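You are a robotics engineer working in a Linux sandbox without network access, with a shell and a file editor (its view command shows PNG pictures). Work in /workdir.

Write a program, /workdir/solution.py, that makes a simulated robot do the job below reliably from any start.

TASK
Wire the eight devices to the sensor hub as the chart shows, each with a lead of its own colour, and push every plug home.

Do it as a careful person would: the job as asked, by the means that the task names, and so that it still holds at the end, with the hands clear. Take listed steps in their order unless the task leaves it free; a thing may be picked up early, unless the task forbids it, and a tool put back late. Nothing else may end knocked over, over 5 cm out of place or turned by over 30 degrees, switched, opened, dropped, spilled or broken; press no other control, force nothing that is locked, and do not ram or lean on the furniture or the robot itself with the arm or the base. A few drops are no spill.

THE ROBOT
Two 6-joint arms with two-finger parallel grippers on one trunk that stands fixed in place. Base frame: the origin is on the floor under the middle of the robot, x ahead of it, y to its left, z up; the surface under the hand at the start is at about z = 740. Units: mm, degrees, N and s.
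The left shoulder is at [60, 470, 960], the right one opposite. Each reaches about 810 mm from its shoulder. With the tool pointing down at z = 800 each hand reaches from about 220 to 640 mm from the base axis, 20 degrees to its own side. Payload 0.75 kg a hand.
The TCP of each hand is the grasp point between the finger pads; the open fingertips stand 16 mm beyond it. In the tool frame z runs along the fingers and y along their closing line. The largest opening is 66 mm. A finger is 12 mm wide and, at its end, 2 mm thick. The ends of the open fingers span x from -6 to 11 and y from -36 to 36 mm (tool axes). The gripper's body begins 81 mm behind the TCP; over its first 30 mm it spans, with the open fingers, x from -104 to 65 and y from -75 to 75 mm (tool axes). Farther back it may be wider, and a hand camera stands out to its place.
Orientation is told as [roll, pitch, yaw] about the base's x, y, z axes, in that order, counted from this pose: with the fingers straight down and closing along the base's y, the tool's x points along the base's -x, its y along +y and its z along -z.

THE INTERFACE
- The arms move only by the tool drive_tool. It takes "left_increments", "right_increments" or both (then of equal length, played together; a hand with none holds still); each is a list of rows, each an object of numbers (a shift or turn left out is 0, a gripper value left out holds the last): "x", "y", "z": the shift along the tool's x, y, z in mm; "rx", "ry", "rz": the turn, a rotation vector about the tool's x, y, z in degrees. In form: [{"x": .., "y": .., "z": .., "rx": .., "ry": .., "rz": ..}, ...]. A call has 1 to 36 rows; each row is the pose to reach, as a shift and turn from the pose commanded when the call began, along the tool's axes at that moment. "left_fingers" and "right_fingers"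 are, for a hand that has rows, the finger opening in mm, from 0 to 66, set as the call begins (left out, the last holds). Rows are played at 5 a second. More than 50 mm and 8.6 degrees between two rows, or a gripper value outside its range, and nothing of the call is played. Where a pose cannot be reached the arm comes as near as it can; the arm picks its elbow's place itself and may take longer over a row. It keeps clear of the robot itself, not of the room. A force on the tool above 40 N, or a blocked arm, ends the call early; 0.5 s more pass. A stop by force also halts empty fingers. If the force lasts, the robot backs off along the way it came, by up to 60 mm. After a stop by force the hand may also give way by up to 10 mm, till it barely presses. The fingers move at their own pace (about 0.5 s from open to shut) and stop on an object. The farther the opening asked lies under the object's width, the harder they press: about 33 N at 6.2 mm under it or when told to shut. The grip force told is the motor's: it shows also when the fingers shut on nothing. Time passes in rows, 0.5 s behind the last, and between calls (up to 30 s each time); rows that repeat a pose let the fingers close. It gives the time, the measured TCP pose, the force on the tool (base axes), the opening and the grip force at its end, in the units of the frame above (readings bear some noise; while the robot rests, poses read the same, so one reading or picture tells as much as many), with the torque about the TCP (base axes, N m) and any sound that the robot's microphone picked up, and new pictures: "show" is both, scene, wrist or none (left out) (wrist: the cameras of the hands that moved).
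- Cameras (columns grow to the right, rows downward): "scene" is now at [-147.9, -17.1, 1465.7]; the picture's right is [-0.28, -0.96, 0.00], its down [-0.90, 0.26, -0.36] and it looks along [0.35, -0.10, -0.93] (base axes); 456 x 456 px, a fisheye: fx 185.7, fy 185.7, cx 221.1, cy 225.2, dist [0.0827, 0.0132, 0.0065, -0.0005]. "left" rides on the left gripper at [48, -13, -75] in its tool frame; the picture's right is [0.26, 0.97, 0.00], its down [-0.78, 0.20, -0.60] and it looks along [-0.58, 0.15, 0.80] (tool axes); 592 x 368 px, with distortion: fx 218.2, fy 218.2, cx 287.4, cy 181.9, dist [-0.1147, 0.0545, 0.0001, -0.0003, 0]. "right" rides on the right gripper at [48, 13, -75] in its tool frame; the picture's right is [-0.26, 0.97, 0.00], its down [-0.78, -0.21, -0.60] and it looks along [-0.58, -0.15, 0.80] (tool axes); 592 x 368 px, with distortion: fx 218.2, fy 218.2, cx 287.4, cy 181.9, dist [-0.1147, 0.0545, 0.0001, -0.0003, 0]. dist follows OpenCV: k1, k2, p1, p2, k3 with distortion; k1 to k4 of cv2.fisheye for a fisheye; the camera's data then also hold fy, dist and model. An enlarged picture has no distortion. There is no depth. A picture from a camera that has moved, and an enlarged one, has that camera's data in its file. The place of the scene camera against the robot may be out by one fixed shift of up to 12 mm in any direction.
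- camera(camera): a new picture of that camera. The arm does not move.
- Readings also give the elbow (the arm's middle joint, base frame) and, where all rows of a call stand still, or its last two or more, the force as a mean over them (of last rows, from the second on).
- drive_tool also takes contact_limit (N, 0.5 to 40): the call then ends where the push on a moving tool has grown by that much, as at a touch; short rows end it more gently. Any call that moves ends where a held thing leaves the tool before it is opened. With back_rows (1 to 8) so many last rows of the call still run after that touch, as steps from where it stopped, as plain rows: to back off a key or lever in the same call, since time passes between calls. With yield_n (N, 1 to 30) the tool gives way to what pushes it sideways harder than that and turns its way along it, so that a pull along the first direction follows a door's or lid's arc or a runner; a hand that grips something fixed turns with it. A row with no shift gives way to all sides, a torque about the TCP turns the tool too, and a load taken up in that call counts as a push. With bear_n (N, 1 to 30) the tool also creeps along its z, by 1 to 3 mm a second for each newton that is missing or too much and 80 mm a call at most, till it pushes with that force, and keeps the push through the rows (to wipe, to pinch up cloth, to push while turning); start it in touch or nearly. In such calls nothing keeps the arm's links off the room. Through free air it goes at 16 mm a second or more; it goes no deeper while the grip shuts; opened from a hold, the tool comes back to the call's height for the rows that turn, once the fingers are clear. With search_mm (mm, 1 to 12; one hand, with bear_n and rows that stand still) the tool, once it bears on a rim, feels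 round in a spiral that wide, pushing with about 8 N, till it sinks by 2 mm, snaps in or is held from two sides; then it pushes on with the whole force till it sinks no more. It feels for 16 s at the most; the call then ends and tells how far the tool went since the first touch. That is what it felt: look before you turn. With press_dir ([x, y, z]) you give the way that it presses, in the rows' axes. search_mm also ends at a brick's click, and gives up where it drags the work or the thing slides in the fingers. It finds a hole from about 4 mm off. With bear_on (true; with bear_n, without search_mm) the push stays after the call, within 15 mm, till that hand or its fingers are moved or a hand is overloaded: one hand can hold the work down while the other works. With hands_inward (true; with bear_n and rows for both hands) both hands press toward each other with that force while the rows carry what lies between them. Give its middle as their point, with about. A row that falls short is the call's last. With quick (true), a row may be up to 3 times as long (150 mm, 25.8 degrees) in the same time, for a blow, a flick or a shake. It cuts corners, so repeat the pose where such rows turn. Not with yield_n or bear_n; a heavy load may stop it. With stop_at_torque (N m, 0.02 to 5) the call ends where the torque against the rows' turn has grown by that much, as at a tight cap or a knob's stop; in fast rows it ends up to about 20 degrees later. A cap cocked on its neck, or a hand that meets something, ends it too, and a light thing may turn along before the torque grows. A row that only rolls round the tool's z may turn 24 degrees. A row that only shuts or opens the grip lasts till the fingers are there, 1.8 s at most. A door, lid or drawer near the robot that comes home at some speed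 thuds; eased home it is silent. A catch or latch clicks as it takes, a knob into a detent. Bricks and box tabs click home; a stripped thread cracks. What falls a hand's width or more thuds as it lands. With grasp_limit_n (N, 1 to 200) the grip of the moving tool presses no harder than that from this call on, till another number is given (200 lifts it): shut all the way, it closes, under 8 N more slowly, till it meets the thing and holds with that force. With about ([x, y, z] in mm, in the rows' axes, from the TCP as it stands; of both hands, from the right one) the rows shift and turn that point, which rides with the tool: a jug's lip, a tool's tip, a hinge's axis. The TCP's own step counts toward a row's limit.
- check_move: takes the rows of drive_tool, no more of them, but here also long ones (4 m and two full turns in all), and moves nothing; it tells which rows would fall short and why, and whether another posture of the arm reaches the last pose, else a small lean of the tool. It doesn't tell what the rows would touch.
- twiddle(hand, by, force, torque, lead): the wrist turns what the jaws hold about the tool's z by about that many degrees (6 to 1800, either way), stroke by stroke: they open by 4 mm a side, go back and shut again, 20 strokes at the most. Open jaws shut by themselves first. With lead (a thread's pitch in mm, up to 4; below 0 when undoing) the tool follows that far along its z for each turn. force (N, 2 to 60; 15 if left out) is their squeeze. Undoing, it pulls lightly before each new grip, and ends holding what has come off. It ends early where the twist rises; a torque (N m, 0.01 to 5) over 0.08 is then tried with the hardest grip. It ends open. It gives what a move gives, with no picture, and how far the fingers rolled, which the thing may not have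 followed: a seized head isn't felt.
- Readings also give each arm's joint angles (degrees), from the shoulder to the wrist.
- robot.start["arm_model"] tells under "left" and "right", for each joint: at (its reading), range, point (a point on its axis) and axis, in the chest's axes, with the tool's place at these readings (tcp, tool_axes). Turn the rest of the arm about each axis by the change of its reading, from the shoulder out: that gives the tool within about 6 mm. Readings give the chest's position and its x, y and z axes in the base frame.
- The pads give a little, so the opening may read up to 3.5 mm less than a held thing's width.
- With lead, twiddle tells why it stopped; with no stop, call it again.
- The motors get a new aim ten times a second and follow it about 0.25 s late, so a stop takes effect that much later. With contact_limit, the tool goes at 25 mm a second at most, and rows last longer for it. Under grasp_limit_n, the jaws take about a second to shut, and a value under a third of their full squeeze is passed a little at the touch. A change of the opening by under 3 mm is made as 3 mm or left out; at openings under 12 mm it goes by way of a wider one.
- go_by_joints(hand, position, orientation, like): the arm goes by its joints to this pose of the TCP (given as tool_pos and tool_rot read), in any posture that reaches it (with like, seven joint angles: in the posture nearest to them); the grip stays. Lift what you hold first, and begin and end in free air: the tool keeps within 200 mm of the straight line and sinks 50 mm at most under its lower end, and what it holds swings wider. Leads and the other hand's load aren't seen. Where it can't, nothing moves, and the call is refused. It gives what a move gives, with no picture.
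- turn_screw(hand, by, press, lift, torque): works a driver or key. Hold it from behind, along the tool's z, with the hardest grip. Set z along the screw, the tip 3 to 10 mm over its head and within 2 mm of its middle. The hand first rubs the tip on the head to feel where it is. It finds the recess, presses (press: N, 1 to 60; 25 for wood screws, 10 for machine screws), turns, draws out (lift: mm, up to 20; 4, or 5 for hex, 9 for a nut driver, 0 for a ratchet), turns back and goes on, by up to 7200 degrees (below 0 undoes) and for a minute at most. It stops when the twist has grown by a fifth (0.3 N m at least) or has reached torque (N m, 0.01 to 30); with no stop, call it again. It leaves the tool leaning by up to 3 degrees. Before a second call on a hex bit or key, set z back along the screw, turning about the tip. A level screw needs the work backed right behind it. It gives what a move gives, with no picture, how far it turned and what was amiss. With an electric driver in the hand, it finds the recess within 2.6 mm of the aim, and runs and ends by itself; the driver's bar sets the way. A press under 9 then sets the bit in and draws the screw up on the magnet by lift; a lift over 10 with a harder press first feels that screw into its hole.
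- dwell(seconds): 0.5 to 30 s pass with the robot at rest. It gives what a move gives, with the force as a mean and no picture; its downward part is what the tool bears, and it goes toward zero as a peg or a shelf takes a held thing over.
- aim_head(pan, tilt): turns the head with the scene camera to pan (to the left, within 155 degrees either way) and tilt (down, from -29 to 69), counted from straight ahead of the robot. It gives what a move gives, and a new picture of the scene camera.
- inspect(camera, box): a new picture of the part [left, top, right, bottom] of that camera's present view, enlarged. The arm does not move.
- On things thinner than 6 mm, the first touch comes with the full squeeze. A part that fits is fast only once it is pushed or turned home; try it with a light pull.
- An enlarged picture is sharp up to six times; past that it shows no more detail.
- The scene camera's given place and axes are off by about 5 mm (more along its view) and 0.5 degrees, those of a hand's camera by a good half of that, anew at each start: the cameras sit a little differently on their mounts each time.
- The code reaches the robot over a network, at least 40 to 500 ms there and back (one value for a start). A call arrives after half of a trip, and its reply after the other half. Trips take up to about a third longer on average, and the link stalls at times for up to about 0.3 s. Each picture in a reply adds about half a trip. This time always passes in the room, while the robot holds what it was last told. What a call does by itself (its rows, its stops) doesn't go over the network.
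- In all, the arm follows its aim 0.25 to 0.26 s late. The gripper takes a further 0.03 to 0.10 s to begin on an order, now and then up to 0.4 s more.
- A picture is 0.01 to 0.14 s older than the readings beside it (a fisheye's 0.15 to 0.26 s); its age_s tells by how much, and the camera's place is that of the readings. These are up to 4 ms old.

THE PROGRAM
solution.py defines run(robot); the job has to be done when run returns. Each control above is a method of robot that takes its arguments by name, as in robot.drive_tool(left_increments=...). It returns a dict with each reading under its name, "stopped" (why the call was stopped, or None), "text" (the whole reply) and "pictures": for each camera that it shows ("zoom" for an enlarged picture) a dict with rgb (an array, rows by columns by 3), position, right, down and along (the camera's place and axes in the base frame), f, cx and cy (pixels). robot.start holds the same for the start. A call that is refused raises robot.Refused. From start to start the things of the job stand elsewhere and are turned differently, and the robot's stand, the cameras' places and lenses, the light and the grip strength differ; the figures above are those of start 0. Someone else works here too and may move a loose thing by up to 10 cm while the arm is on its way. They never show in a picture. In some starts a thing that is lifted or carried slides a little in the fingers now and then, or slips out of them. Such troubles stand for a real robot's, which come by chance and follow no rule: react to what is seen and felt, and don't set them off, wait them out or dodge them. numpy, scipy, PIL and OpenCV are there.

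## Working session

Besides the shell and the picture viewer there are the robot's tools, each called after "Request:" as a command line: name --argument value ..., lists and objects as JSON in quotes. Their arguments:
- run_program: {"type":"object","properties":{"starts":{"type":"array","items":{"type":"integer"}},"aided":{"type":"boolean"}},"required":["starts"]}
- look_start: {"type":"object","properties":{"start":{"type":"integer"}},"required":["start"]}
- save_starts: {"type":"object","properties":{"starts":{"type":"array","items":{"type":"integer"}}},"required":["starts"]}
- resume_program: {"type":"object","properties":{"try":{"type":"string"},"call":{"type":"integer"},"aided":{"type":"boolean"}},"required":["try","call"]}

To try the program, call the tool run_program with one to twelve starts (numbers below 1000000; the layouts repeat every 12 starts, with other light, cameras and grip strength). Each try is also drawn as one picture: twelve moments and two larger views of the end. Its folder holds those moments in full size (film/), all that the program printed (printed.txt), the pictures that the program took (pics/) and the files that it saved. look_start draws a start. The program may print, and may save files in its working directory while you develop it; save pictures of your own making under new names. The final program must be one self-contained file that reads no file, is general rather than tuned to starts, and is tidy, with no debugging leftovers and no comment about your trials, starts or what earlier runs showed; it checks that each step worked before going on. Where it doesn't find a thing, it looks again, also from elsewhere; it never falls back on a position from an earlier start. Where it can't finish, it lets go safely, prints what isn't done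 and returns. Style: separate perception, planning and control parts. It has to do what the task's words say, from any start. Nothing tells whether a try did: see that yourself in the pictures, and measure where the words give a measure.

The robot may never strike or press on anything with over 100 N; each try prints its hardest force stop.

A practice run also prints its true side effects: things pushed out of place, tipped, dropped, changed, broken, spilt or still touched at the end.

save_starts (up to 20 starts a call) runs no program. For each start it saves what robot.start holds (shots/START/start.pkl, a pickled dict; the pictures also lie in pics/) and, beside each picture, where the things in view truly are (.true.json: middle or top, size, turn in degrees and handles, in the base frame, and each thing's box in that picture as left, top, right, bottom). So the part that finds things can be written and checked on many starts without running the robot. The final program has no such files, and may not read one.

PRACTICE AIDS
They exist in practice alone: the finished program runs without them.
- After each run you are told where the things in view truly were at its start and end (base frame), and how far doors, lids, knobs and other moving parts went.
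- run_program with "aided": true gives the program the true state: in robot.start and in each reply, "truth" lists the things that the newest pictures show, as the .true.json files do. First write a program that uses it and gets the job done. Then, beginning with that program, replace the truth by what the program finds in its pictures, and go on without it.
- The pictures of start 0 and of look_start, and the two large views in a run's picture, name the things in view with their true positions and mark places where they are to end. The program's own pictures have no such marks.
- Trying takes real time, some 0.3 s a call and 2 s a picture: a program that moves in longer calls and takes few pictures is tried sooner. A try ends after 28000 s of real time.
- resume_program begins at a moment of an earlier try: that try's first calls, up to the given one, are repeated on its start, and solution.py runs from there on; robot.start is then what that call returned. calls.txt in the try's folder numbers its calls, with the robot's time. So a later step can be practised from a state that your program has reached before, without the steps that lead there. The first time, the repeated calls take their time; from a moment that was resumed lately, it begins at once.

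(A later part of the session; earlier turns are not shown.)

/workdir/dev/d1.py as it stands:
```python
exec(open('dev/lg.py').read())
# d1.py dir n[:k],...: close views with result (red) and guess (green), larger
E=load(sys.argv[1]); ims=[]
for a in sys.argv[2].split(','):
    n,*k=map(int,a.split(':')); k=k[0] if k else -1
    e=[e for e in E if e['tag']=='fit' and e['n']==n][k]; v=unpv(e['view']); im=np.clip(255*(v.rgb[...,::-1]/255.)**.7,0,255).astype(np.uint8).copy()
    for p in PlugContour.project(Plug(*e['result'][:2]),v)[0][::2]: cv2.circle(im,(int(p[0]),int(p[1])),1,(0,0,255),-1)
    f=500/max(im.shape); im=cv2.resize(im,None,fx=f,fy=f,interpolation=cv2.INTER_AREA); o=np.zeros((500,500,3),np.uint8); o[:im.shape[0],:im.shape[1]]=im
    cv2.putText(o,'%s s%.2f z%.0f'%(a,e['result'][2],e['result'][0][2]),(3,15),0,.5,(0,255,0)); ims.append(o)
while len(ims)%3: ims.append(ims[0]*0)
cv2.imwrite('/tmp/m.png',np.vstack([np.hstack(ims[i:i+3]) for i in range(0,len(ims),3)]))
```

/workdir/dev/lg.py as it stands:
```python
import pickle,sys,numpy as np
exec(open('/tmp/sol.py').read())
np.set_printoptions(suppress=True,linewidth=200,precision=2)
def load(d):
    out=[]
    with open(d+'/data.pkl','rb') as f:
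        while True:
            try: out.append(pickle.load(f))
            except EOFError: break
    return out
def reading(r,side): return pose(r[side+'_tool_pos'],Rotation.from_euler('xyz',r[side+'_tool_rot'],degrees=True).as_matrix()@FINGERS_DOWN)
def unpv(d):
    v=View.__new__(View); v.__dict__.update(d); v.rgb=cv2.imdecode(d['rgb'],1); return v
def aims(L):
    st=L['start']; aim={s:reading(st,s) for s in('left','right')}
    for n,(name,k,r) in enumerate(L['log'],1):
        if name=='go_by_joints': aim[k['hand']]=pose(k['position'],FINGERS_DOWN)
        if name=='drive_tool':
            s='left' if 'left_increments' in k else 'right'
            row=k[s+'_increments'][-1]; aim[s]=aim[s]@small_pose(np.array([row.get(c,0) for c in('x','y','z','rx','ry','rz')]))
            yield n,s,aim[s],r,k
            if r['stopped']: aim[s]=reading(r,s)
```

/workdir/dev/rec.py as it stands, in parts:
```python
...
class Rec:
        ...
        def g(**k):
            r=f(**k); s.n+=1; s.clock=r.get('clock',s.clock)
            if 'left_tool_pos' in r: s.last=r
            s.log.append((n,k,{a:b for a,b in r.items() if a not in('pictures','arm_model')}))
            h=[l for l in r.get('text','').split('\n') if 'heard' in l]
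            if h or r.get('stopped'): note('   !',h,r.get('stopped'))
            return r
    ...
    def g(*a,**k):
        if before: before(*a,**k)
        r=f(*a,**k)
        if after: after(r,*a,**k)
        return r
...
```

View /tmp/m.png

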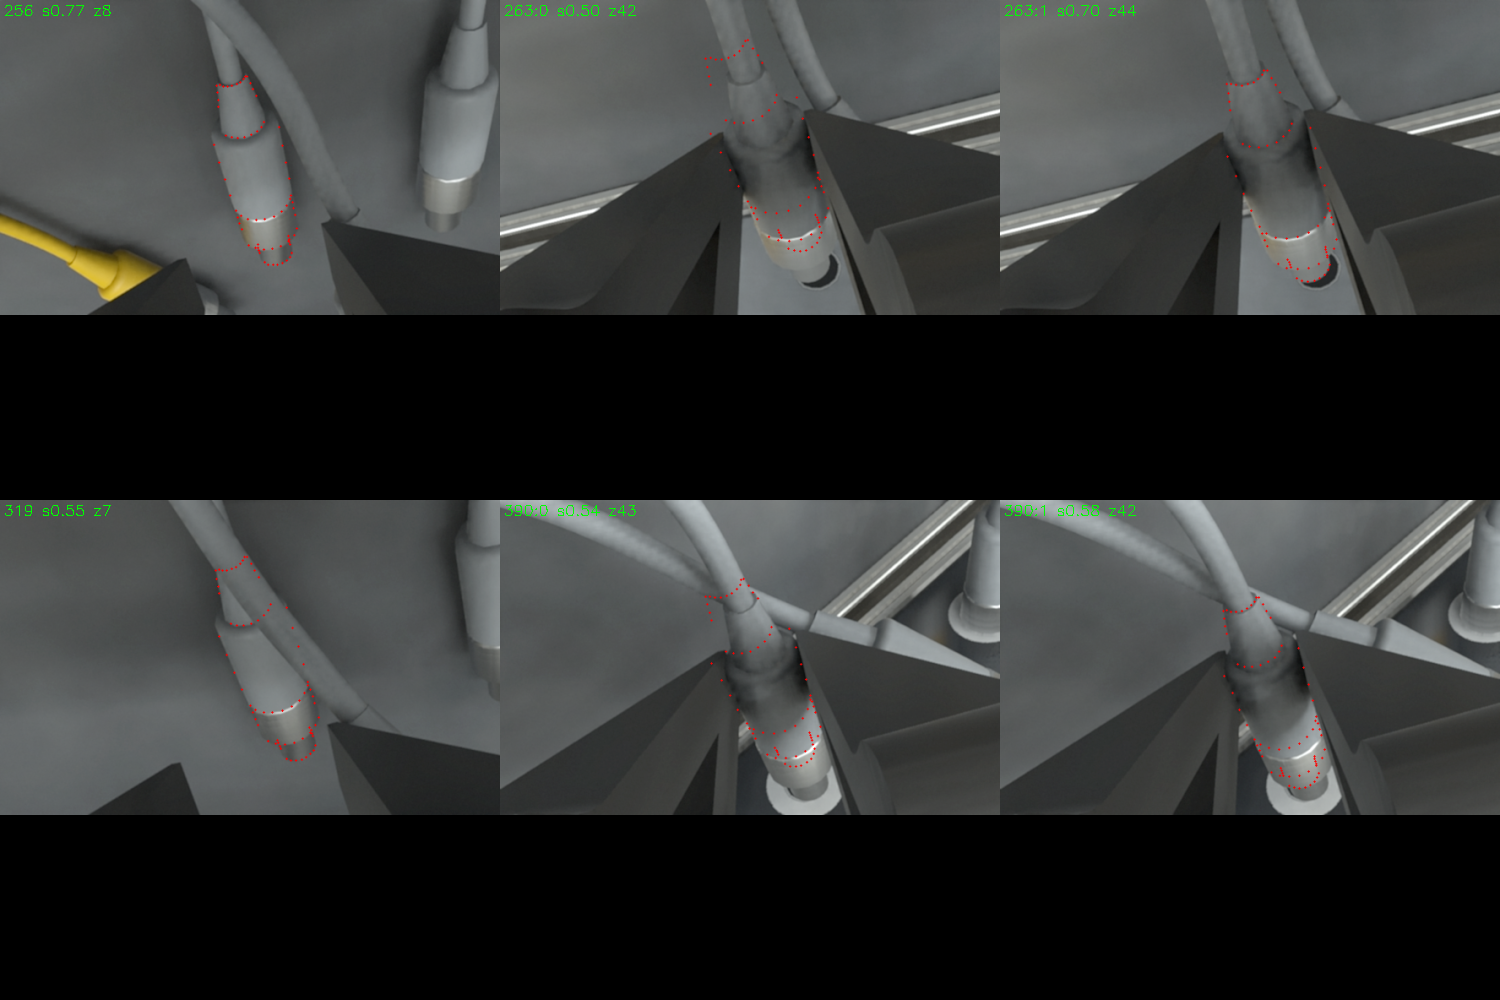

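```bash
cd /workdir; cat > dev/d2.py <<'EOF'
import re,sys,numpy as np
run=sys.argv[1]
for s in sys.argv[2:]:
    L=open(f'runs/{run}_start{s}/out.txt').read().split('\n')
    print('== start',s)
    for l in L:
        if 'calibrated' in l: print('  ',l.split('calibrated')[1][:230])
    cur=None
    rows=[]
    for l in L:
        m=re.search(r'STEP (\d) (\w+) \((-?\d+),(-?\d+),\d+ h(-?\d+).* -> (\S+).* lean (\d+) roll (\S+)',l)
        if m: cur=dict(side=m[2][0],sock=m[6],lean=m[7],roll=m[8],h=m[5],fits=[],holes=0,press=[],w=None,n=l.split()[0]); rows.append(cur); continue
        if cur is None: continue
        if 'width' in l: cur['w']=l.split()[-1]
        if ' fit ' in l and cur['holes']==0:
            v=[float(x) for x in re.findall(r'-?\d+\.\d*',l.split('fit')[1])]; cur['fits'].append(v)
        if ' hole ' in l: cur['holes']+=1
        if ' press ' in l: cur['press'].append((float(l.split('press')[1].split()[0]),float(re.findall(r'-?\d+\.\d*',l.split('tip')[1])[0])))
    for r in rows:
        if r['sock'][0]=='(' or r['holes']==0: continue
        f=max(r['fits'][1:],key=lambda v:v[-1]); g=r['fits'][0]
        print(r['n'],r['side'],r['sock'],'h',r['h'],'lean',r['lean'],r['roll'],'w',r['w'],'tabz %.1f'%g[6],'held dx %.1f dy %.1f dz %.1f yaw %.1f pitch %.1f s%.2f'%(*f[:3],f[4],f[5],f[-1]),'tries',r['holes'],'F %.0f x %.1f'%r['press'][-1] if r['press'] else '')
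EOF
python dev/d2.py 018 29 31 27 26
```

```text
== start 29
    [10, 17, 10, 15, 20, 26, 11, 10] [-0.73 -0.8   0.64  2.31  0.99  4.17  0.    0.13  0.28  0.23 -0.71  0.    0.37  0.19  4.1  -0.18  0.1   0.02  4.64 -1.49 -0.11 -0.12  0.03 -0.01]
    [11, 16, 11, 16, 11, 26, 11, 10] [-0.36 -0.27  0.02  1.28 -0.47 -0.86  0.    0.32  0.09 -0.2  -0.19 -0.    1.17  2.31 -1.52 -0.01  0.03 -0.01  0.53 -3.38 -0.2   0.   -0.04  0.13]
208 l 195.0 h 19 lean 25 0/0 w 13.1 tabz 7.6 held dx 0.7 dy 0.9 dz -0.3 yaw -0.2 pitch 0.8 s0.71 tries 1 F 18 x 11.8
231 l 126.0 h -58 lean 25 0/-8 w 13.3 tabz 7.5 held dx 0.3 dy 0.7 dz -0.5 yaw 0.1 pitch 0.6 s0.72 tries 1 F 18 x 11.7
254 r -195.0 h -11 lean 25 0/0 w 13.3 tabz 7.7 held dx 5.9 dy 0.3 dz 1.2 yaw -1.2 pitch 6.0 s0.70 tries 6 F 25 x 8.8
326 r -195.0 h 11 lean 25 0/0 w 13.3 tabz 7.2 held dx 6.3 dy 0.3 dz 1.3 yaw -0.4 pitch 5.7 s0.71 tries 5 F 27 x 13.1
381 r 54.0 h 42 lean 25 0/35 w 13.3 tabz 7.5 held dx 10.1 dy 0.4 dz 0.6 yaw -4.0 pitch 4.7 s0.58 tries 3 F 22 x 9.0
463 r -126.0 h -23 lean 25 0/0 w 13.3 tabz 8.5 held dx 1.4 dy 0.3 dz -0.6 yaw -0.8 pitch 0.9 s0.76 tries 1 F 20 x 12.7
582 r -265.0 h -20 lean 25 0/0 w 13.1 tabz 8.2 held dx 0.5 dy 0.3 dz -1.0 yaw -0.2 pitch 0.7 s0.64 tries 1 F 20 x 12.7
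638 r -126.0 h 50 lean 22 0/0 w 13.3 tabz 7.6 held dx 4.7 dy -0.1 dz 3.8 yaw -1.2 pitch -10.7 s0.55 tries 3 F 22 x 35.2
763 l -18.0 h 20 lean 28 0/-35 w 13.1 tabz 7.8 held dx 0.3 dy 0.5 dz -0.7 yaw 0.7 pitch -0.0 s0.72 tries 1 F 22 x 11.5
788 l 265.0 h 40 lean 25 0/0 w 13.3 tabz 7.9 held dx 1.4 dy 0.8 dz -0.7 yaw 0.1 pitch 0.7 s0.70 tries 1 F 18 x 11.1
== start 31
    [10, 14, 11, 14, 18, 23, 6, 10] [-0.14 -0.57  0.39  2.05  0.42 -0.72 -0.    0.24 -0.21  0.34  0.56  0.    0.63  0.05 -3.97 -0.25  0.16  0.12  8.75 -5.38 -0.39 -0.06 -0.04 -0.11]
    [6, 15, 7, 15, 19, 23, 7, 12] [ 0.36  0.16 -0.32 -2.95 -1.52 -4.01  0.   -0.01 -0.01 -0.23  0.25 -0.    2.61  1.27 -6.49 -0.28  0.31  0.09 -7.86 -3.62 -0.33  0.    0.   -0.05]
240 l 195.0 h -29 lean 25 0/0 w 13.5 tabz 7.8 held dx -0.0 dy 0.9 dz -0.6 yaw -0.4 pitch 0.7 s0.73 tries 1 F 20 x 12.4
264 l 126.0 h -30 lean 28 0/0 w 13.5 tabz 7.7 held dx 0.7 dy 0.9 dz -0.6 yaw 0.2 pitch 0.3 s0.74 tries 1 F 18 x 12.3
286 r -195.0 h -10 lean 25 0/0 w 13.2 tabz 7.2 held dx -0.5 dy 0.3 dz -0.2 yaw 0.2 pitch 13.3 s0.80 tries 1 F 20 x 12.1
310 r 54.0 h 40 lean 28 0/35 w 13.5 tabz 7.5 held dx -0.0 dy 0.8 dz 0.1 yaw 0.1 pitch 0.4 s0.69 tries 1 F 20 x 11.5
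333 r -126.0 h -10 lean 25 0/0 w 13.5 tabz 7.7 held dx 0.9 dy 0.4 dz -0.5 yaw -0.1 pitch 0.5 s0.74 tries 1 F 20 x 12.6
357 r -265.0 h -21 lean 32 0/0 w 13.5 tabz 8.2 held dx 0.6 dy 0.4 dz -0.2 yaw 0.1 pitch 1.0 s0.74 tries 1 F 20 x 11.9
396 l -18.0 h 29 lean 28 0/-35 w 13.5 tabz 8.3 held dx 1.2 dy 0.5 dz -1.0 yaw 0.9 pitch -0.0 s0.76 tries 1 F 18 x 11.4
418 l 265.0 h 61 lean 25 0/0 w 13.5 tabz 7.6 held dx 0.8 dy 0.9 dz -0.4 yaw 0.3 pitch 0.7 s0.74 tries 1 F 20 x 13.0
442 r -54.0 h -10 lean 25 0/8 w 13.2 tabz 7.3 held dx -0.9 dy 0.6 dz 0.4 yaw -0.2 pitch 0.2 s0.74 tries 1 F 20 x 12.1
465 r -335.0 h -50 lean 25 0/0 w 13.5 tabz 7.7 held dx 0.8 dy -0.1 dz 0.0 yaw -0.9 pitch -0.1 s0.68 tries 1 F 20 x 11.1
488 l 18.0 h 18 lean 28 0/-29 w 13.2 tabz 7.5 held dx 0.4 dy 1.2 dz -0.0 yaw 0.6 pitch 0.7 s0.74 tries 1 F 20 x 12.6
528 l 335.0 h 62 lean 19 -8/0 w 13.2 tabz 6.7 held dx 0.2 dy 0.9 dz 0.6 yaw 0.5 pitch 1.5 s0.71 tries 1 F 20 x 12.1
552 r -90.0 h -12 lean 19 0/8 w 13.2 tabz 7.4 held dx -0.7 dy 0.6 dz -0.3 yaw 0.0 pitch 0.7 s0.74 tries 1 F 20 x 11.8
575 r -405.0 h -60 lean 25 0/0 w 13.5 tabz 7.5 held dx 0.2 dy 0.4 dz -0.3 yaw -0.2 pitch 0.5 s0.70 tries 2 F 22 x 11.7
608 l 90.0 h -1 lean 19 0/-16 w 13.2 tabz 7.2 held dx 0.4 dy 0.8 dz -0.2 yaw 0.7 pitch 1.2 s0.71 tries 1 F 18 x 11.5
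647 l 405.0 h 72 lean 25 0/0 w 13.2 tabz 7.9 held dx 0.7 dy 0.9 dz -0.7 yaw 0.6 pitch 0.8 s0.70 tries 1 F 27 x 12.3
== start 27
    [10, 17, 10, 14, 22, 25, 10, 11] [-1.46 -0.78  0.41  4.9   0.54  1.42  0.    0.36 -0.42  0.5  -0.39 -0.   -1.93  1.8  -7.44 -0.13  0.13  0.07 -0.03 10.21 -0.23 -0.34 -0.02 -0.17]
    [12, 15, 10, 15, 21, 28, 14, 10] [ 0.32 -0.16  0.3  -0.51  2.23 -1.71  0.    0.07 -0.16 -0.4   0.    0.    0.72 -3.36  2.6  -0.03  0.25  0.1   6.63  6.7  -0.4   0.01 -0.02  0.05]
192 l 195.0 h -10 lean 25 0/0 w 13.2 tabz 7.2 held dx -0.9 dy 0.1 dz 0.7 yaw -0.2 pitch -0.2 s0.80 tries 1 F 14 x 11.6
214 l 126.0 h -41 lean 32 0/0 w 13.5 tabz 7.7 held dx -0.3 dy 0.3 dz -0.0 yaw 0.1 pitch -0.7 s0.81 tries 1 F 18 x 11.4
236 r -195.0 h -11 lean 25 0/0 w 13.2 tabz 6.9 held dx -0.4 dy 0.2 dz 0.6 yaw -0.1 pitch 1.3 s0.66 tries 1 F 22 x 11.9
260 r 54.0 h 50 lean 25 0/35 w 13.5 tabz 7.3 held dx 0.0 dy 0.9 dz 0.3 yaw -0.8 pitch 0.6 s0.76 tries 1 F 14 x 10.8
281 r -126.0 h -11 lean 25 0/0 w 13.2 tabz 7.2 held dx 0.3 dy -0.1 dz 0.2 yaw -1.1 pitch 1.7 s0.71 tries 2 F 18 x 12.2
311 r -265.0 h -21 lean 25 0/0 w 13.5 tabz 7.6 held dx -0.1 dy -0.2 dz -0.7 yaw -1.0 pitch 0.8 s0.72 tries 1 F 22 x 12.1
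384 l -18.0 h 10 lean 28 0/-35 w 13.2 tabz 7.7 held dx -0.3 dy 0.1 dz 0.4 yaw -0.1 pitch -0.7 s0.80 tries 1 F 18 x 10.0
407 l 265.0 h 40 lean 25 0/0 w 13.2 tabz 7.6 held dx 0.9 dy 0.0 dz 0.2 yaw 0.0 pitch 0.8 s0.72 tries 1 F 22 x 11.8
432 r -54.0 h -52 lean 25 0/8 w 13.2 tabz 6.9 held dx -0.2 dy 0.5 dz 0.6 yaw -0.2 pitch 0.5 s0.77 tries 1 F 18 x 11.8
455 r -335.0 h -71 lean 25 0/0 w 13.5 tabz 6.9 held dx -0.2 dy 0.4 dz -0.0 yaw -0.8 pitch 0.3 s0.67 tries 1 F 20 x 12.2
478 l 18.0 h 1 lean 25 0/-35 w 13.5 tabz 7.2 held dx 1.2 dy 0.2 dz -0.5 yaw -1.4 pitch -1.8 s0.79 tries 1 F 14 x 11.7
499 l 335.0 h 51 lean 25 0/0 w 13.5 tabz 7.3 held dx -0.5 dy -0.1 dz 0.3 yaw -0.0 pitch -0.3 s0.70 tries 1 F 18 x 10.6
521 r -90.0 h 1 lean 16 0/8 w 13.5 tabz 6.7 held dx 0.1 dy 0.5 dz 0.6 yaw -0.0 pitch 1.3 s0.77 tries 1 F 20 x 12.2
592 l 90.0 h -29 lean 19 0/-23 w 13.5 tabz 8.8 held dx -0.9 dy 0.8 dz 0.4 yaw 0.8 pitch 1.5 s0.83 tries 1 F 20 x 11.4
644 l 405.0 h 50 lean 25 0/0 w 13.5 tabz 7.6 held dx 0.7 dy 0.1 dz 0.1 yaw -0.2 pitch 0.6 s0.71 tries 1 F 22 x 11.1
720 r -335.0 h -59 lean 25 0/0 w 13.2 tabz 6.8 held dx -0.4 dy 0.1 dz 0.1 yaw -0.4 pitch 1.1 s0.70 tries 1 F 22 x 11.8
744 r -405.0 h -79 lean 22 0/0 w 13.5 tabz 7.1 held dx 0.6 dy 0.1 dz -0.8 yaw -0.7 pitch 1.3 s0.75 tries 1 F 22 x 12.2
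== start 26
    [13, 13, 11, 16, 17, 22, 6, 13] [ 1.27  0.15 -0.37 -4.9   0.57 -0.27 -0.    0.17  0.44 -0.3  -0.18 -0.   -1.81  0.39  1.08 -0.21 -0.21 -0.11 -5.05 -1.24 -0.06  0.3  -0.02  0.09]
    [10, 9, 13, 17, 14, 10] [ 0.41 -0.15  0.06 -0.04  0.66 -3.38  0.    0.01  0.23 -1.01 -0.41  0.    1.28  0.22  0.87  0.1   0.36  0.12 -0.76  0.46 -0.17  0.06  0.01  0.04]
240 l 195.0 h 31 lean 25 0/0 w 13.3 tabz 7.5 held dx 1.1 dy 0.9 dz -0.1 yaw 0.1 pitch 0.7 s0.72 tries 1 F 22 x 12.7
264 l 126.0 h -10 lean 28 0/0 w 13.3 tabz 7.8 held dx -0.3 dy 0.3 dz 0.4 yaw -0.1 pitch 0.6 s0.70 tries 1 F 20 x 12.0
287 r -195.0 h 22 lean 25 0/0 w 13.3 tabz 7.1 held dx -0.5 dy 0.7 dz 0.8 yaw -0.2 pitch 1.4 s0.65 tries 1 F 18 x 12.0
309 r 54.0 h 42 lean 25 0/35 w 13.6 tabz 7.1 held dx 0.0 dy 0.8 dz 0.8 yaw -0.1 pitch 0.2 s0.78 tries 1 F 22 x 11.9
350 r -126.0 h -11 lean 25 0/0 w 13.3 tabz 8.0 held dx 0.5 dy 0.4 dz -0.3 yaw -0.7 pitch 1.0 s0.78 tries 1 F 20 x 13.0
373 r -265.0 h -30 lean 25 0/0 w 13.6 tabz 8.1 held dx 0.5 dy 0.7 dz -0.8 yaw -0.1 pitch 1.0 s0.71 tries 1 F 20 x 12.6
396 l -18.0 h -2 lean 28 0/-35 w 13.3 tabz 8.1 held dx 0.6 dy 1.0 dz 0.1 yaw 0.8 pitch 0.5 s0.71 tries 1 F 22 x 12.1
421 l 265.0 h 49 lean 25 0/0 w 13.6 tabz 8.0 held dx 1.1 dy 0.5 dz -0.6 yaw 0.3 pitch 0.9 s0.74 tries 1 F 20 x 12.7
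444 r -54.0 h 2 lean 16 0/16 w 13.6 tabz 6.6 held dx -0.6 dy 0.7 dz 0.8 yaw -0.1 pitch 0.5 s0.79 tries 1 F 18 x 12.0
467 r -335.0 h -50 lean 25 0/0 w 13.3 tabz 7.7 held dx 0.4 dy 0.5 dz -0.5 yaw -0.3 pitch 0.9 s0.72 tries 6 F 22 x 13.8
559 l 18.0 h 70 lean 28 0/-29 w 13.3 tabz 8.1 held dx -0.2 dy 0.4 dz -0.4 yaw 0.2 pitch 0.3 s0.73 tries 1 F 18 x 11.8
581 l 335.0 h 71 lean 25 0/0 w 13.6 tabz 7.9 held dx 0.7 dy 0.7 dz 0.1 yaw 0.2 pitch -0.0 s0.70 tries 1 F 20 x 12.8
620 l 90.0 h 11 lean 28 0/-8 w 13.3 tabz 8.2 held dx 0.3 dy 0.1 dz 0.3 yaw 0.2 pitch 0.3 s0.76 tries 1 F 18 x 12.0
642 l 405.0 h 61 lean 25 0/0 w 13.6 tabz 7.5 held dx 0.8 dy 0.6 dz -0.2 yaw 0.5 pitch 0.9 s0.76 tries 1 F 18 x 11.4
664 r -90.0 h -101 lean 25 0/0 w 13.3 tabz 7.8 held dx 0.5 dy 0.6 dz -0.4 yaw 0.1 pitch 1.5 s0.75 tries 1 F 20 x 12.6
735 r -126.0 h 12 lean 22 0/0 w 13.3 tabz 9.2 held dx 1.2 dy 0.5 dz 0.3 yaw 0.2 pitch 3.3 s0.73 tries 1 F 20 x 12.3
775 r -265.0 h -20 lean 25 0/0 w 13.3 tabz 8.2 held dx 0.0 dy 0.4 dz -0.9 yaw -0.1 pitch 0.8 s0.69 tries 1 F 20 x 12.6
798 r -405.0 h -100 lean 22 0/0 w 13.3 tabz 7.4 held dx -0.1 dy 0.2 dz 0.6 yaw 0.0 pitch 0.0 s0.76 tries 4 F 27 x 10.2
855 r -405.0 h -81 lean 22 0/0 w 13.6 tabz 7.9 held dx 0.5 dy 0.6 dz -0.5 yaw 0.1 pitch 1.2 s0.73 tries 2 F 25 x 14.0
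```

```bash
cd /workdir; for r in "26 467 559" "26 798 855" "31 575 608" "27 281 311"; do set -- $r; echo "== $r"; awk -v a=$2 -v b=$3 '$1>=a && $1<b' runs/018_start$1/out.txt | grep -v " leads " | sed -E 's/ trim.*//; s/ +/ /g' | awk '/hole/{p=1} p' | grep -v "fit \[" | cut -c1-110; done | head -170
```

```text
== 26 467 559
476 748s hole [0.99 1.39] tip [-15.93 0.96 -1.69]
477 749s move [ -43.9 -334.42 54.93] miss [-0.78 -0.32 1.02] F [-8.6 -1.7 2. ]
478 750s move [ -39.9 -334.42 54.93] miss [-0.26 0.84 0.44] F [-8.1 -1.8 2.5]
479 751s move [ -37.4 -334.42 54.93] miss [-0.04 0.02 -0.25] F [-9. -2.4 2.1]
480 754s press 9 tip [ 5.07 -334.23 43.58] F [-13.3 1. 0.2] lead 23
481 755s press 14 tip [ 7.69 -334.83 44.13] F [-15.1 1.1 2. ] lead 29
482 756s press 17.5 tip [ 8.06 -334.69 43.87] F [-25.2 -2.7 1.9] lead 36
483 757s press 20 tip [ 8.46 -334.73 43.87] F [-26.6 -2.3 2.5] lead 39
484 758s press 22.5 tip [ 8.84 -334.96 43.71] F [-31.4 -1.2 1.3] lead 43
485 760s press 25 tip [ 9.01 -334.96 43.65] F [-34.3 -1.5 2. ] lead 47
486 761s press 27 tip [ 9.3 -334.9 43.65] F [-30.7 -0.7 1.9] lead 50
488 763s move [ -49.9 -334.42 54.93] miss [-0.08 1.78 1.62] F [-4.9 -0.8 0.2]
489 763s hole [1.13 1.39] tip [-7.31 1.79 5.39]
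490 765s move [ -50.06 -336.98 55.85] miss [-0.01 -0.03 -1.49] F [-9.5 -1.8 2. ]
491 766s move [ -46.06 -336.98 55.85] miss [-0.1 -0.15 0. ] F [-9. -1.4 2.4]
492 768s press 9 tip [ 10.46 -336.02 48.54] F [-10.4 -1. 3.9] lead 16
493 770s press 14 tip [ 10.66 -335.93 48.07] F [-24.6 -1.1 2. ] lead 31
494 771s press 17.5 tip [ 10.74 -335.87 48.02] F [-26.5 -0.9 1.8] lead 36
495 772s press 20 tip [ 10.98 -335.56 47.8 ] F [-30.7 -0.9 3.5] lead 40
496 774s press 22.5 tip [ 11.05 -335.53 47.71] F [-27.1 0.6 3.8] lead 44
497 775s press 25 tip [ 11.25 -335.43 47.71] F [-27. 0.4 3.6] lead 47
498 776s press 27 tip [ 11.35 -335.33 47.71] F [-27.4 1.4 3.7] lead 50
500 779s move [ -56.06 -336.98 55.85] miss [ 0.78 -0.21 1.18] F [-5.6 -1.4 0.4]
501 779s hole [0.71 0.82] tip [-23.42 -0.89 -6.23]
502 780s move [ -45.34 -334.94 55.24] miss [-0.69 -0.64 -1.75] F [ 9.9 2.9 -5. ]
503 782s move [ -41.34 -334.94 55.24] miss [ 0.71 -1.45 -0.75] F [-8.7 -1. 2.8]
504 782s move [ -38.84 -334.94 55.24] miss [-0.17 -0.89 -0.44] F [-9.3 -2.4 0.9]
505 785s press 9 tip [ 6.7 -334.48 43.08] F [-15.9 -0.9 0.9] lead 21
506 786s press 14 tip [ 9.29 -334.69 43.07] F [-19.7 -0.2 1.9] lead 28
507 787s press 17.5 tip [ 10.28 -334.78 42.96] F [-27.3 -3. 4.3] lead 35
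508 788s press 20 tip [ 10.48 -334.85 42.97] F [-27.2 -0.5 4.7] lead 39
509 790s press 22.5 tip [ 10.66 -334.81 42.91] F [-33.2 -1.3 3. ] lead 42
510 791s press 25 tip [ 10.96 -334.91 42.91] F [-29.8 0. 3.8] lead 46
511 792s press 27 tip [ 12.24 -334.7 42.89] F [-27.3 -0.1 2.6] lead 48
513 794s move [ -51.34 -334.94 55.24] miss [-2.74 2.09 1.62] F [0.8 0.5 1.4]
514 794s hole [0.86 1.68] tip [-4.5 1.46 4.44]
515 796s move [ -51.29 -337.62 58.05] miss [ 1.24 0.96 -0.37] F [-9.6 -0.8 2.4]
516 798s move [ -47.29 -337.62 58.05] miss [ 0.65 -0.36 0.13] F [-9.1 -1.3 2. ]
517 800s press 9 tip [ 9.88 -335.96 48.25] F [-14.3 -0.6 2.5] lead 17
518 801s press 14 tip [ 10.07 -335.99 48.03] F [-23.3 -0.8 0.8] lead 31
519 802s press 17.5 tip [ 10.42 -335.94 47.87] F [-28.8 -2.5 2.3] lead 36
520 804s press 20 tip [ 10.49 -335.78 47.8 ] F [-30.7 -1.6 2.8] lead 40
521 805s press 22.5 tip [ 10.6 -335.86 47.9 ] F [-33.4 -2.4 2.6] lead 43
522 806s press 25 tip [ 10.7 -335.86 47.9 ] F [-28.4 0.2 3.6] lead 47
523 807s press 27 tip [ 10.92 -335.76 48.17] F [-35.4 -1.1 2.7] lead 50
525 810s move [ -57.29 -337.62 58.05] miss [2.03 0.16 1.71] F [-7.4 -1.1 0.4]
526 810s hole [0.71 0.9 ] tip [-25.62 -1.89 -3.65]
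527 812s move [ -44.04 -335.13 58.15] miss [ 0.37 -0.54 -0.36] F [-5. -2.3 2.9]
528 813s move [ -40.04 -335.13 58.15] miss [-0.35 -0.72 -0.66] F [-8.5 -2.4 2.1]
529 814s move [ -37.54 -335.13 58.15] miss [-0.34 0.27 -0.45] F [-10.3 -1.5 2.5]
530 816s press 9 tip [ 2.65 -334.5 42.92] F [-19.7 -1.5 6.3] lead 26
532 818s move [ -50.04 -335.13 58.15] miss [-0.57 0.11 1.12] F [-7.3 -2.1 1.6]
533 818s hole [0.83 1.39] tip [-13.33 0.04 -5.55]
534 820s move [ -48.46 -333.96 55.93] miss [-1.77 -0.62 -2. ] F [ 9.1 2.7 -5.2]
535 822s move [ -44.46 -333.96 55.93] miss [ 1.05 -0.33 0. ] F [-6.4 -0.9 3.1]
536 824s press 9 tip [ 6.9 -334.3 43.44] F [-5.4 -0.1 2.2] lead 19
537 825s press 14 tip [ 8.51 -334.56 43.69] F [-15.4 0.8 2.3] lead 27
538 826s press 17.5 tip [ 9.54 -334.28 43.29] F [-20.1 -1.3 3. ] lead 32
539 828s press 20 tip [ 10.28 -334.38 43.36] F [-24. -0.7 4.9] lead 36
540 829s ! ['heard: snap'] None
540 829s press 22.5 tip [ 13.8 -334.77 44.05] F [-18.2 0.4 3.4] lead 37
544 834s move [ -62.4 -335.16 116.41] miss [-0.46 0.24 0.48] F [ 8.2 3. -5.7]
544 834s SEATED
548 836s STEP 2 left (-129,338,7 h70 s0.68) -> 18.0 spot 0 lean 28 roll 0/-29 hazard 3.9 cost 5.8
549 845s move [-140.93 305.33 70.03] miss [-0.19 -0.67 -0.39] F [-0.7 0.2 2.5]
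551 847s move [-137.49 319.44 36.48] miss [ 0.08 -0.25 -0.04] F [ 0.7 -0.9 3.3]
552 848s move [-135.96 324.86 25.89] miss [ 0.25 3.79 -5.4 ] F [-2.6 -2.9 13.6]
552 848s TROUBLE the fingers landed on something
555 852s move [-145.66 289.88 93.76] miss [-1.64 -0.13 -0.26] F [ 0.5 0.5 -5.4]
== 26 798 855
807 1248s hole [1.07 1.34] tip [-15.45 0.11 1.59]
808 1249s move [ -43.88 -404.19 53.18] miss [ 0.38 0.24 -0.19] F [-8.2 -0.3 1.2]
809 1250s move [ -39.88 -404.19 53.18] miss [-0.3 0.59 0.82] F [-8.4 0.5 2.3]
810 1251s move [ -37.38 -404.19 53.18] miss [-0.39 0.27 -0.27] F [-7.5 0.4 2.1]
811 1253s press 9 tip [ 5.76 -403.8 43.08] F [-14.2 0.7 1.9] lead 22
812 1255s press 14 tip [ 8.29 -404.36 43.5 ] F [-19. 1. 1.5] lead 28
813 1256s press 17.5 tip [ 9.03 -404.41 43.32] F [-26.8 -0.2 2.3] lead 34
814 1257s press 20 tip [ 9.33 -404.42 43.31] F [-26.6 0.7 3.4] lead 38
815 1258s press 22.5 tip [ 9.53 -404.67 43.11] F [-30.3 -0.3 2.7] lead 42
816 1260s press 25 tip [ 9.9 -404.71 43.06] F [-30.4 0.7 2.6] lead 45
817 1261s press 27 tip [ 10.32 -404.85 43.3 ] F [-32.6 -2.1 3.2] lead 47
819 1263s move [ -49.88 -404.19 53.18] miss [-0.43 1.46 2.09] F [-2.9 -0.9 1.9]
820 1263s hole [1.1 1.33] tip [-13.76 -0.08 -0.76]
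821 1265s move [ -44.96 -404.59 52.14] miss [-0.87 -1.16 -1.41] F [-2. -1.6 2.9]
822 1266s move [ -40.96 -404.59 52.14] miss [ 0.44 -0.8 -0.6 ] F [-6.7 1. 3.8]
823 1267s move [ -38.46 -404.59 52.14] miss [ 1.75 -0.06 0.31] F [-8.6 0.8 3.2]
824 1269s press 9 tip [ 6.97 -404.02 44.87] F [-10.7 1.8 2.1] lead 21
825 1270s press 14 tip [ 8.66 -404.02 44.86] F [-17.7 0. 0.3] lead 29
826 1272s press 17.5 tip [ 9.28 -404.21 44.71] F [-25.5 0.5 0.8] lead 35
827 1273s press 20 tip [ 9.88 -404.09 44.61] F [-27.3 -2.2 3.6] lead 38
828 1274s press 22.5 tip [ 10.15 -404.1 44.55] F [-30.7 -0.4 1.1] lead 42
829 1275s press 25 tip [ 10.47 -404.11 44.7 ] F [-31.3 -2.6 3.5] lead 45
830 1276s press 27 tip [ 10.65 -404.21 44.64] F [-31.5 0.7 2.4] lead 48
832 1279s move [ -50.96 -404.59 52.14] miss [-0.85 2.09 2.04] F [-3.2 -0.6 1.3]
833 1279s hole [1.28 1.49] tip [-14.1 -0.84 -0.79]
834 1280s move [ -45.14 -404.77 51.84] miss [-0.25 -0.66 -1.63] F [-3.7 -1.9 3.7]
835 1282s move [ -41.14 -404.77 51.84] miss [-0.11 0.08 -0.43] F [-6.8 -2.7 3.8]
836 1284s press 9 tip [ 6.7 -403.82 45.52] F [-12.6 1.2 1.2] lead 20
837 1285s press 14 tip [ 7.12 -403.85 45.47] F [-17.3 0.1 0.1] lead 29
838 1286s press 17.5 tip [ 8.22 -403.73 45.66] F [-20.9 -1.5 0. ] lead 33
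839 1287s press 20 tip [ 8.72 -403.84 45.61] F [-25.1 -1. 0.6] lead 37
840 1289s press 22.5 tip [ 9.56 -403.78 45.67] F [-21.5 -0.9 2.5] lead 41
841 1290s press 25 tip [ 10. -403.77 45.59] F [-26.9 -1.8 2.7] lead 44
842 1291s press 27 tip [ 10.21 -403.84 45.41] F [-34.7 -0.9 3.3] lead 47
844 1294s move [ -51.14 -404.77 51.84] miss [0.49 2.14 1.62] F [-5.8 -2.1 3.1]
845 1294s hole [1.08 1.41] tip [-16.29 -1.38 -2.69]
845 1294s TROUBLE a plug has turned in the fingers
847 1300s move [ -99.78 -403.78 29.71] miss [-0.73 -1.07 0.02] F [1.1 1.2 3.4]
848 1301s move [-100.27 -408.25 20.08] miss [-0.66 -1.16 -0.92] F [1.8 1.6 3.5]
851 1305s move [ -96.82 -381.15 86.15] miss [-0.08 -0.71 -1.86] F [-0.8 -0.4 -5.8]
== 31 575 608
584 973s hole [0.67 0.43] tip [-15. 0.94 0.54]
585 975s move [ -44.54 -404.62 55.1 ] miss [-0.27 -0.77 0.43] F [-8.7 -1.4 2.6]
586 976s move [ -40.54 -404.62 55.1 ] miss [-0.58 -0.21 -0.58] F [-9.5 0.9 1.7]
587 977s move [ -38.04 -404.62 55.1 ] miss [0.21 0.13 0.33] F [-8.7 0.9 2.9]
588 979s press 9 tip [ 4.11 -404.4 42.29] F [-15.8 2.2 0.9] lead 25
589 980s press 14 tip [ 5.46 -404.24 42.39] F [-16.2 1.2 -0.3] lead 31
591 983s move [ -50.54 -404.62 55.1 ] miss [-0.72 2.34 0.33] F [-1.5 1.7 1.1]
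592 983s hole [0.42 0.46] tip [-14.21 -1.72 -0.26]
593 985s move [ -44.76 -405.21 56.08] miss [ 1.9 0.21 -0.26] F [-7.7 -1.8 3.8]
594 986s move [ -40.76 -405.21 56.08] miss [ 0.15 -0.8 -0.46] F [-8.9 2.3 1.6]
595 987s move [ -38.26 -405.21 56.08] miss [-0.57 -0.38 0.01] F [-9.2 -1.5 3.6]
596 989s press 9 tip [ 5.36 -404.04 42.55] F [-15.1 0.9 1.1] lead 25
597 991s press 14 tip [ 6.43 -403.96 42.56] F [-18.6 2.4 0.4] lead 31
598 992s press 17.5 tip [ 7.85 -404.04 42.55] F [-24.9 -0.4 1.2] lead 36
599 993s press 20 tip [ 8.31 -404.06 42.48] F [-28.5 1.2 0.5] lead 40
600 994s ! ['heard: snap'] None
600 994s press 22.5 tip [ 11.67 -403.87 42.89] F [-22.2 1. -3.5] lead 41
604 1000s move [ -54.83 -404.99 118.42] miss [-1.16 1.71 -2.77] F [ 8.6 1. -4.6]
604 1000s SEATED
== 27 281 311
290 550s hole [0.54 0.75] tip [-15.88 -0.04 2. ]
291 552s move [ -43.67 -124.82 56.08] miss [-0.89 0.99 -0.23] F [-9.2 -7.2 2.8]
292 553s move [ -39.67 -124.82 56.08] miss [ 0.17 -0.27 -1.5 ] F [-8.9 -7.4 1.7]
293 555s move [ -37.17 -124.82 56.08] miss [ 0.02 0.98 -0.17] F [-8.3 -6.2 2.1]
294 557s press 9 tip [ 1.49 -124.03 40.76] F [-16.8 -4.1 6.1] lead 37
296 560s move [ -49.67 -124.82 56.08] miss [0.49 0.13 3.69] F [-4.4 -2.3 0.8]
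297 560s hole [0.33 0.67] tip [-15.93 0.45 -3.49]
298 562s move [ -43.49 -125.07 55.89] miss [ 0.98 -0.5 -0.49] F [-7.6 -6.7 1.8]
299 564s move [ -39.49 -125.07 55.89] miss [-1.36 -0.3 -1.15] F [-6.3 -5.6 3.6]
300 565s move [ -36.99 -125.07 55.89] miss [ 0.4 0.22 -0.97] F [-6.2 -4.8 3.2]
301 567s press 9 tip [ 5.91 -127.06 42.43] F [-15.6 -5.7 1.5] lead 32
302 569s press 14 tip [ 7.33 -127.23 42.24] F [-14.1 1. 1.9] lead 47
303 570s ! ['heard: snap'] None
303 570s press 17.5 tip [ 12.2 -127.43 42.44] F [-20.5 -2.4 -0.1] lead 54
307 577s move [ -51.85 -126.35 119.15] miss [ 0.08 0.94 -2.43] F [ 8.9 7.9 -3.3]
307 577s SEATED
```

```bash
cd /workdir; awk '$1>=467 && $1<=545' runs/018_start26/out.txt | grep -E "fit|STEP"; awk '$1>=798 && $1<=890' runs/018_start26/out.txt | grep -E "fit|STEP"; python dev/d1.py runs/018_start26 476,489,501,514,526,533
```

```text
467 728s STEP 7 right (-68,-361,7 h-50 s0.84) -> -335.0 spot 0 lean 25 roll 0/0 hazard 0.0 cost 0.0
469 737s   fit [-0.07  0.99  0.22] [ 1.49  1.31 -0.08] z 7.7 score 0.79
476 748s   fit [ 0.39  0.54 -0.46] [-0.01 -0.27  0.9 ] z 39.9 score 0.72
489 763s   fit [ 0.65 -0.16 -0.13] [-0.01  0.82 -0.82] z 41.6 score 0.59
489 763s   fit [7.96 2.37 1.36] [-0.7   0.61  9.02] z 43.1 score 0.61
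501 779s   fit [2.76 1.68 0.24] [-0.02  0.27 -1.02] z 42.4 score 0.52
501 779s   fit [-7.12 -2.65 -1.34] [ -0.98   0.23 -10.45] z 40.8 score 0.66
514 794s   fit [ 1.46 -0.14 -0.65] [ 0.   -0.07 -0.14] z 40.5 score 0.56
514 794s   fit [8.14 2.68 0.7 ] [-0.79  0.31  9.52] z 41.9 score 0.60
526 810s   fit [1.63 1.46 1.05] [-0.01  0.16  1.35] z 42.9 score 0.54
526 810s   fit [-8.42 -2.41 -1.35] [-0.18 -0.43 -4.25] z 40.5 score 0.62
533 818s   fit [-0.24 -0.16  0.84] [-0.03 -0.23  1.86] z 42.6 score 0.50
533 818s   fit [ 1.64 -0.37  0.03] [ -1.1   -0.57 -11.13] z 41.8 score 0.63
798 1227s STEP 8 right (-98,-412,7 h-100 s0.85) -> -405.0 spot 0 lean 22 roll 0/0 hazard 0.0 cost 0.1
800 1236s   fit [-3.43 -2.21 -0.06] [ 3.7  -0.35 -4.54] z 7.4 score 0.60
807 1248s   fit [-0.11  0.25  0.62] [-0.    0.01  0.04] z 43.5 score 0.76
820 1263s   fit [0.88 0.17 0.83] [-0.02  0.57 -1.34] z 42.0 score 0.68
833 1279s   fit [0.03 0.42 0.32] [-0.01 -0.13 -0.95] z 41.6 score 0.67
845 1294s   fit [-0.73 -0.05 -0.56] [-0.15 -0.62 -4.13] z 41.3 score 0.67
855 1308s STEP 8 right (-94,-415,7 h-81 s0.82) -> -405.0 spot 0 lean 22 roll 0/0 hazard 2.3 cost 2.3
857 1316s   fit [-2.82  0.35  0.46] [-2.65 -0.32 -2.36] z 7.9 score 0.71
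864 1328s   fit [ 0.51  0.6  -0.46] [-0.02  0.1   1.21] z 39.4 score 0.73
876 1342s   fit [ 0.92 -0.12 -0.64] [-0.09  0.09 -3.31] z 41.3 score 0.68
```

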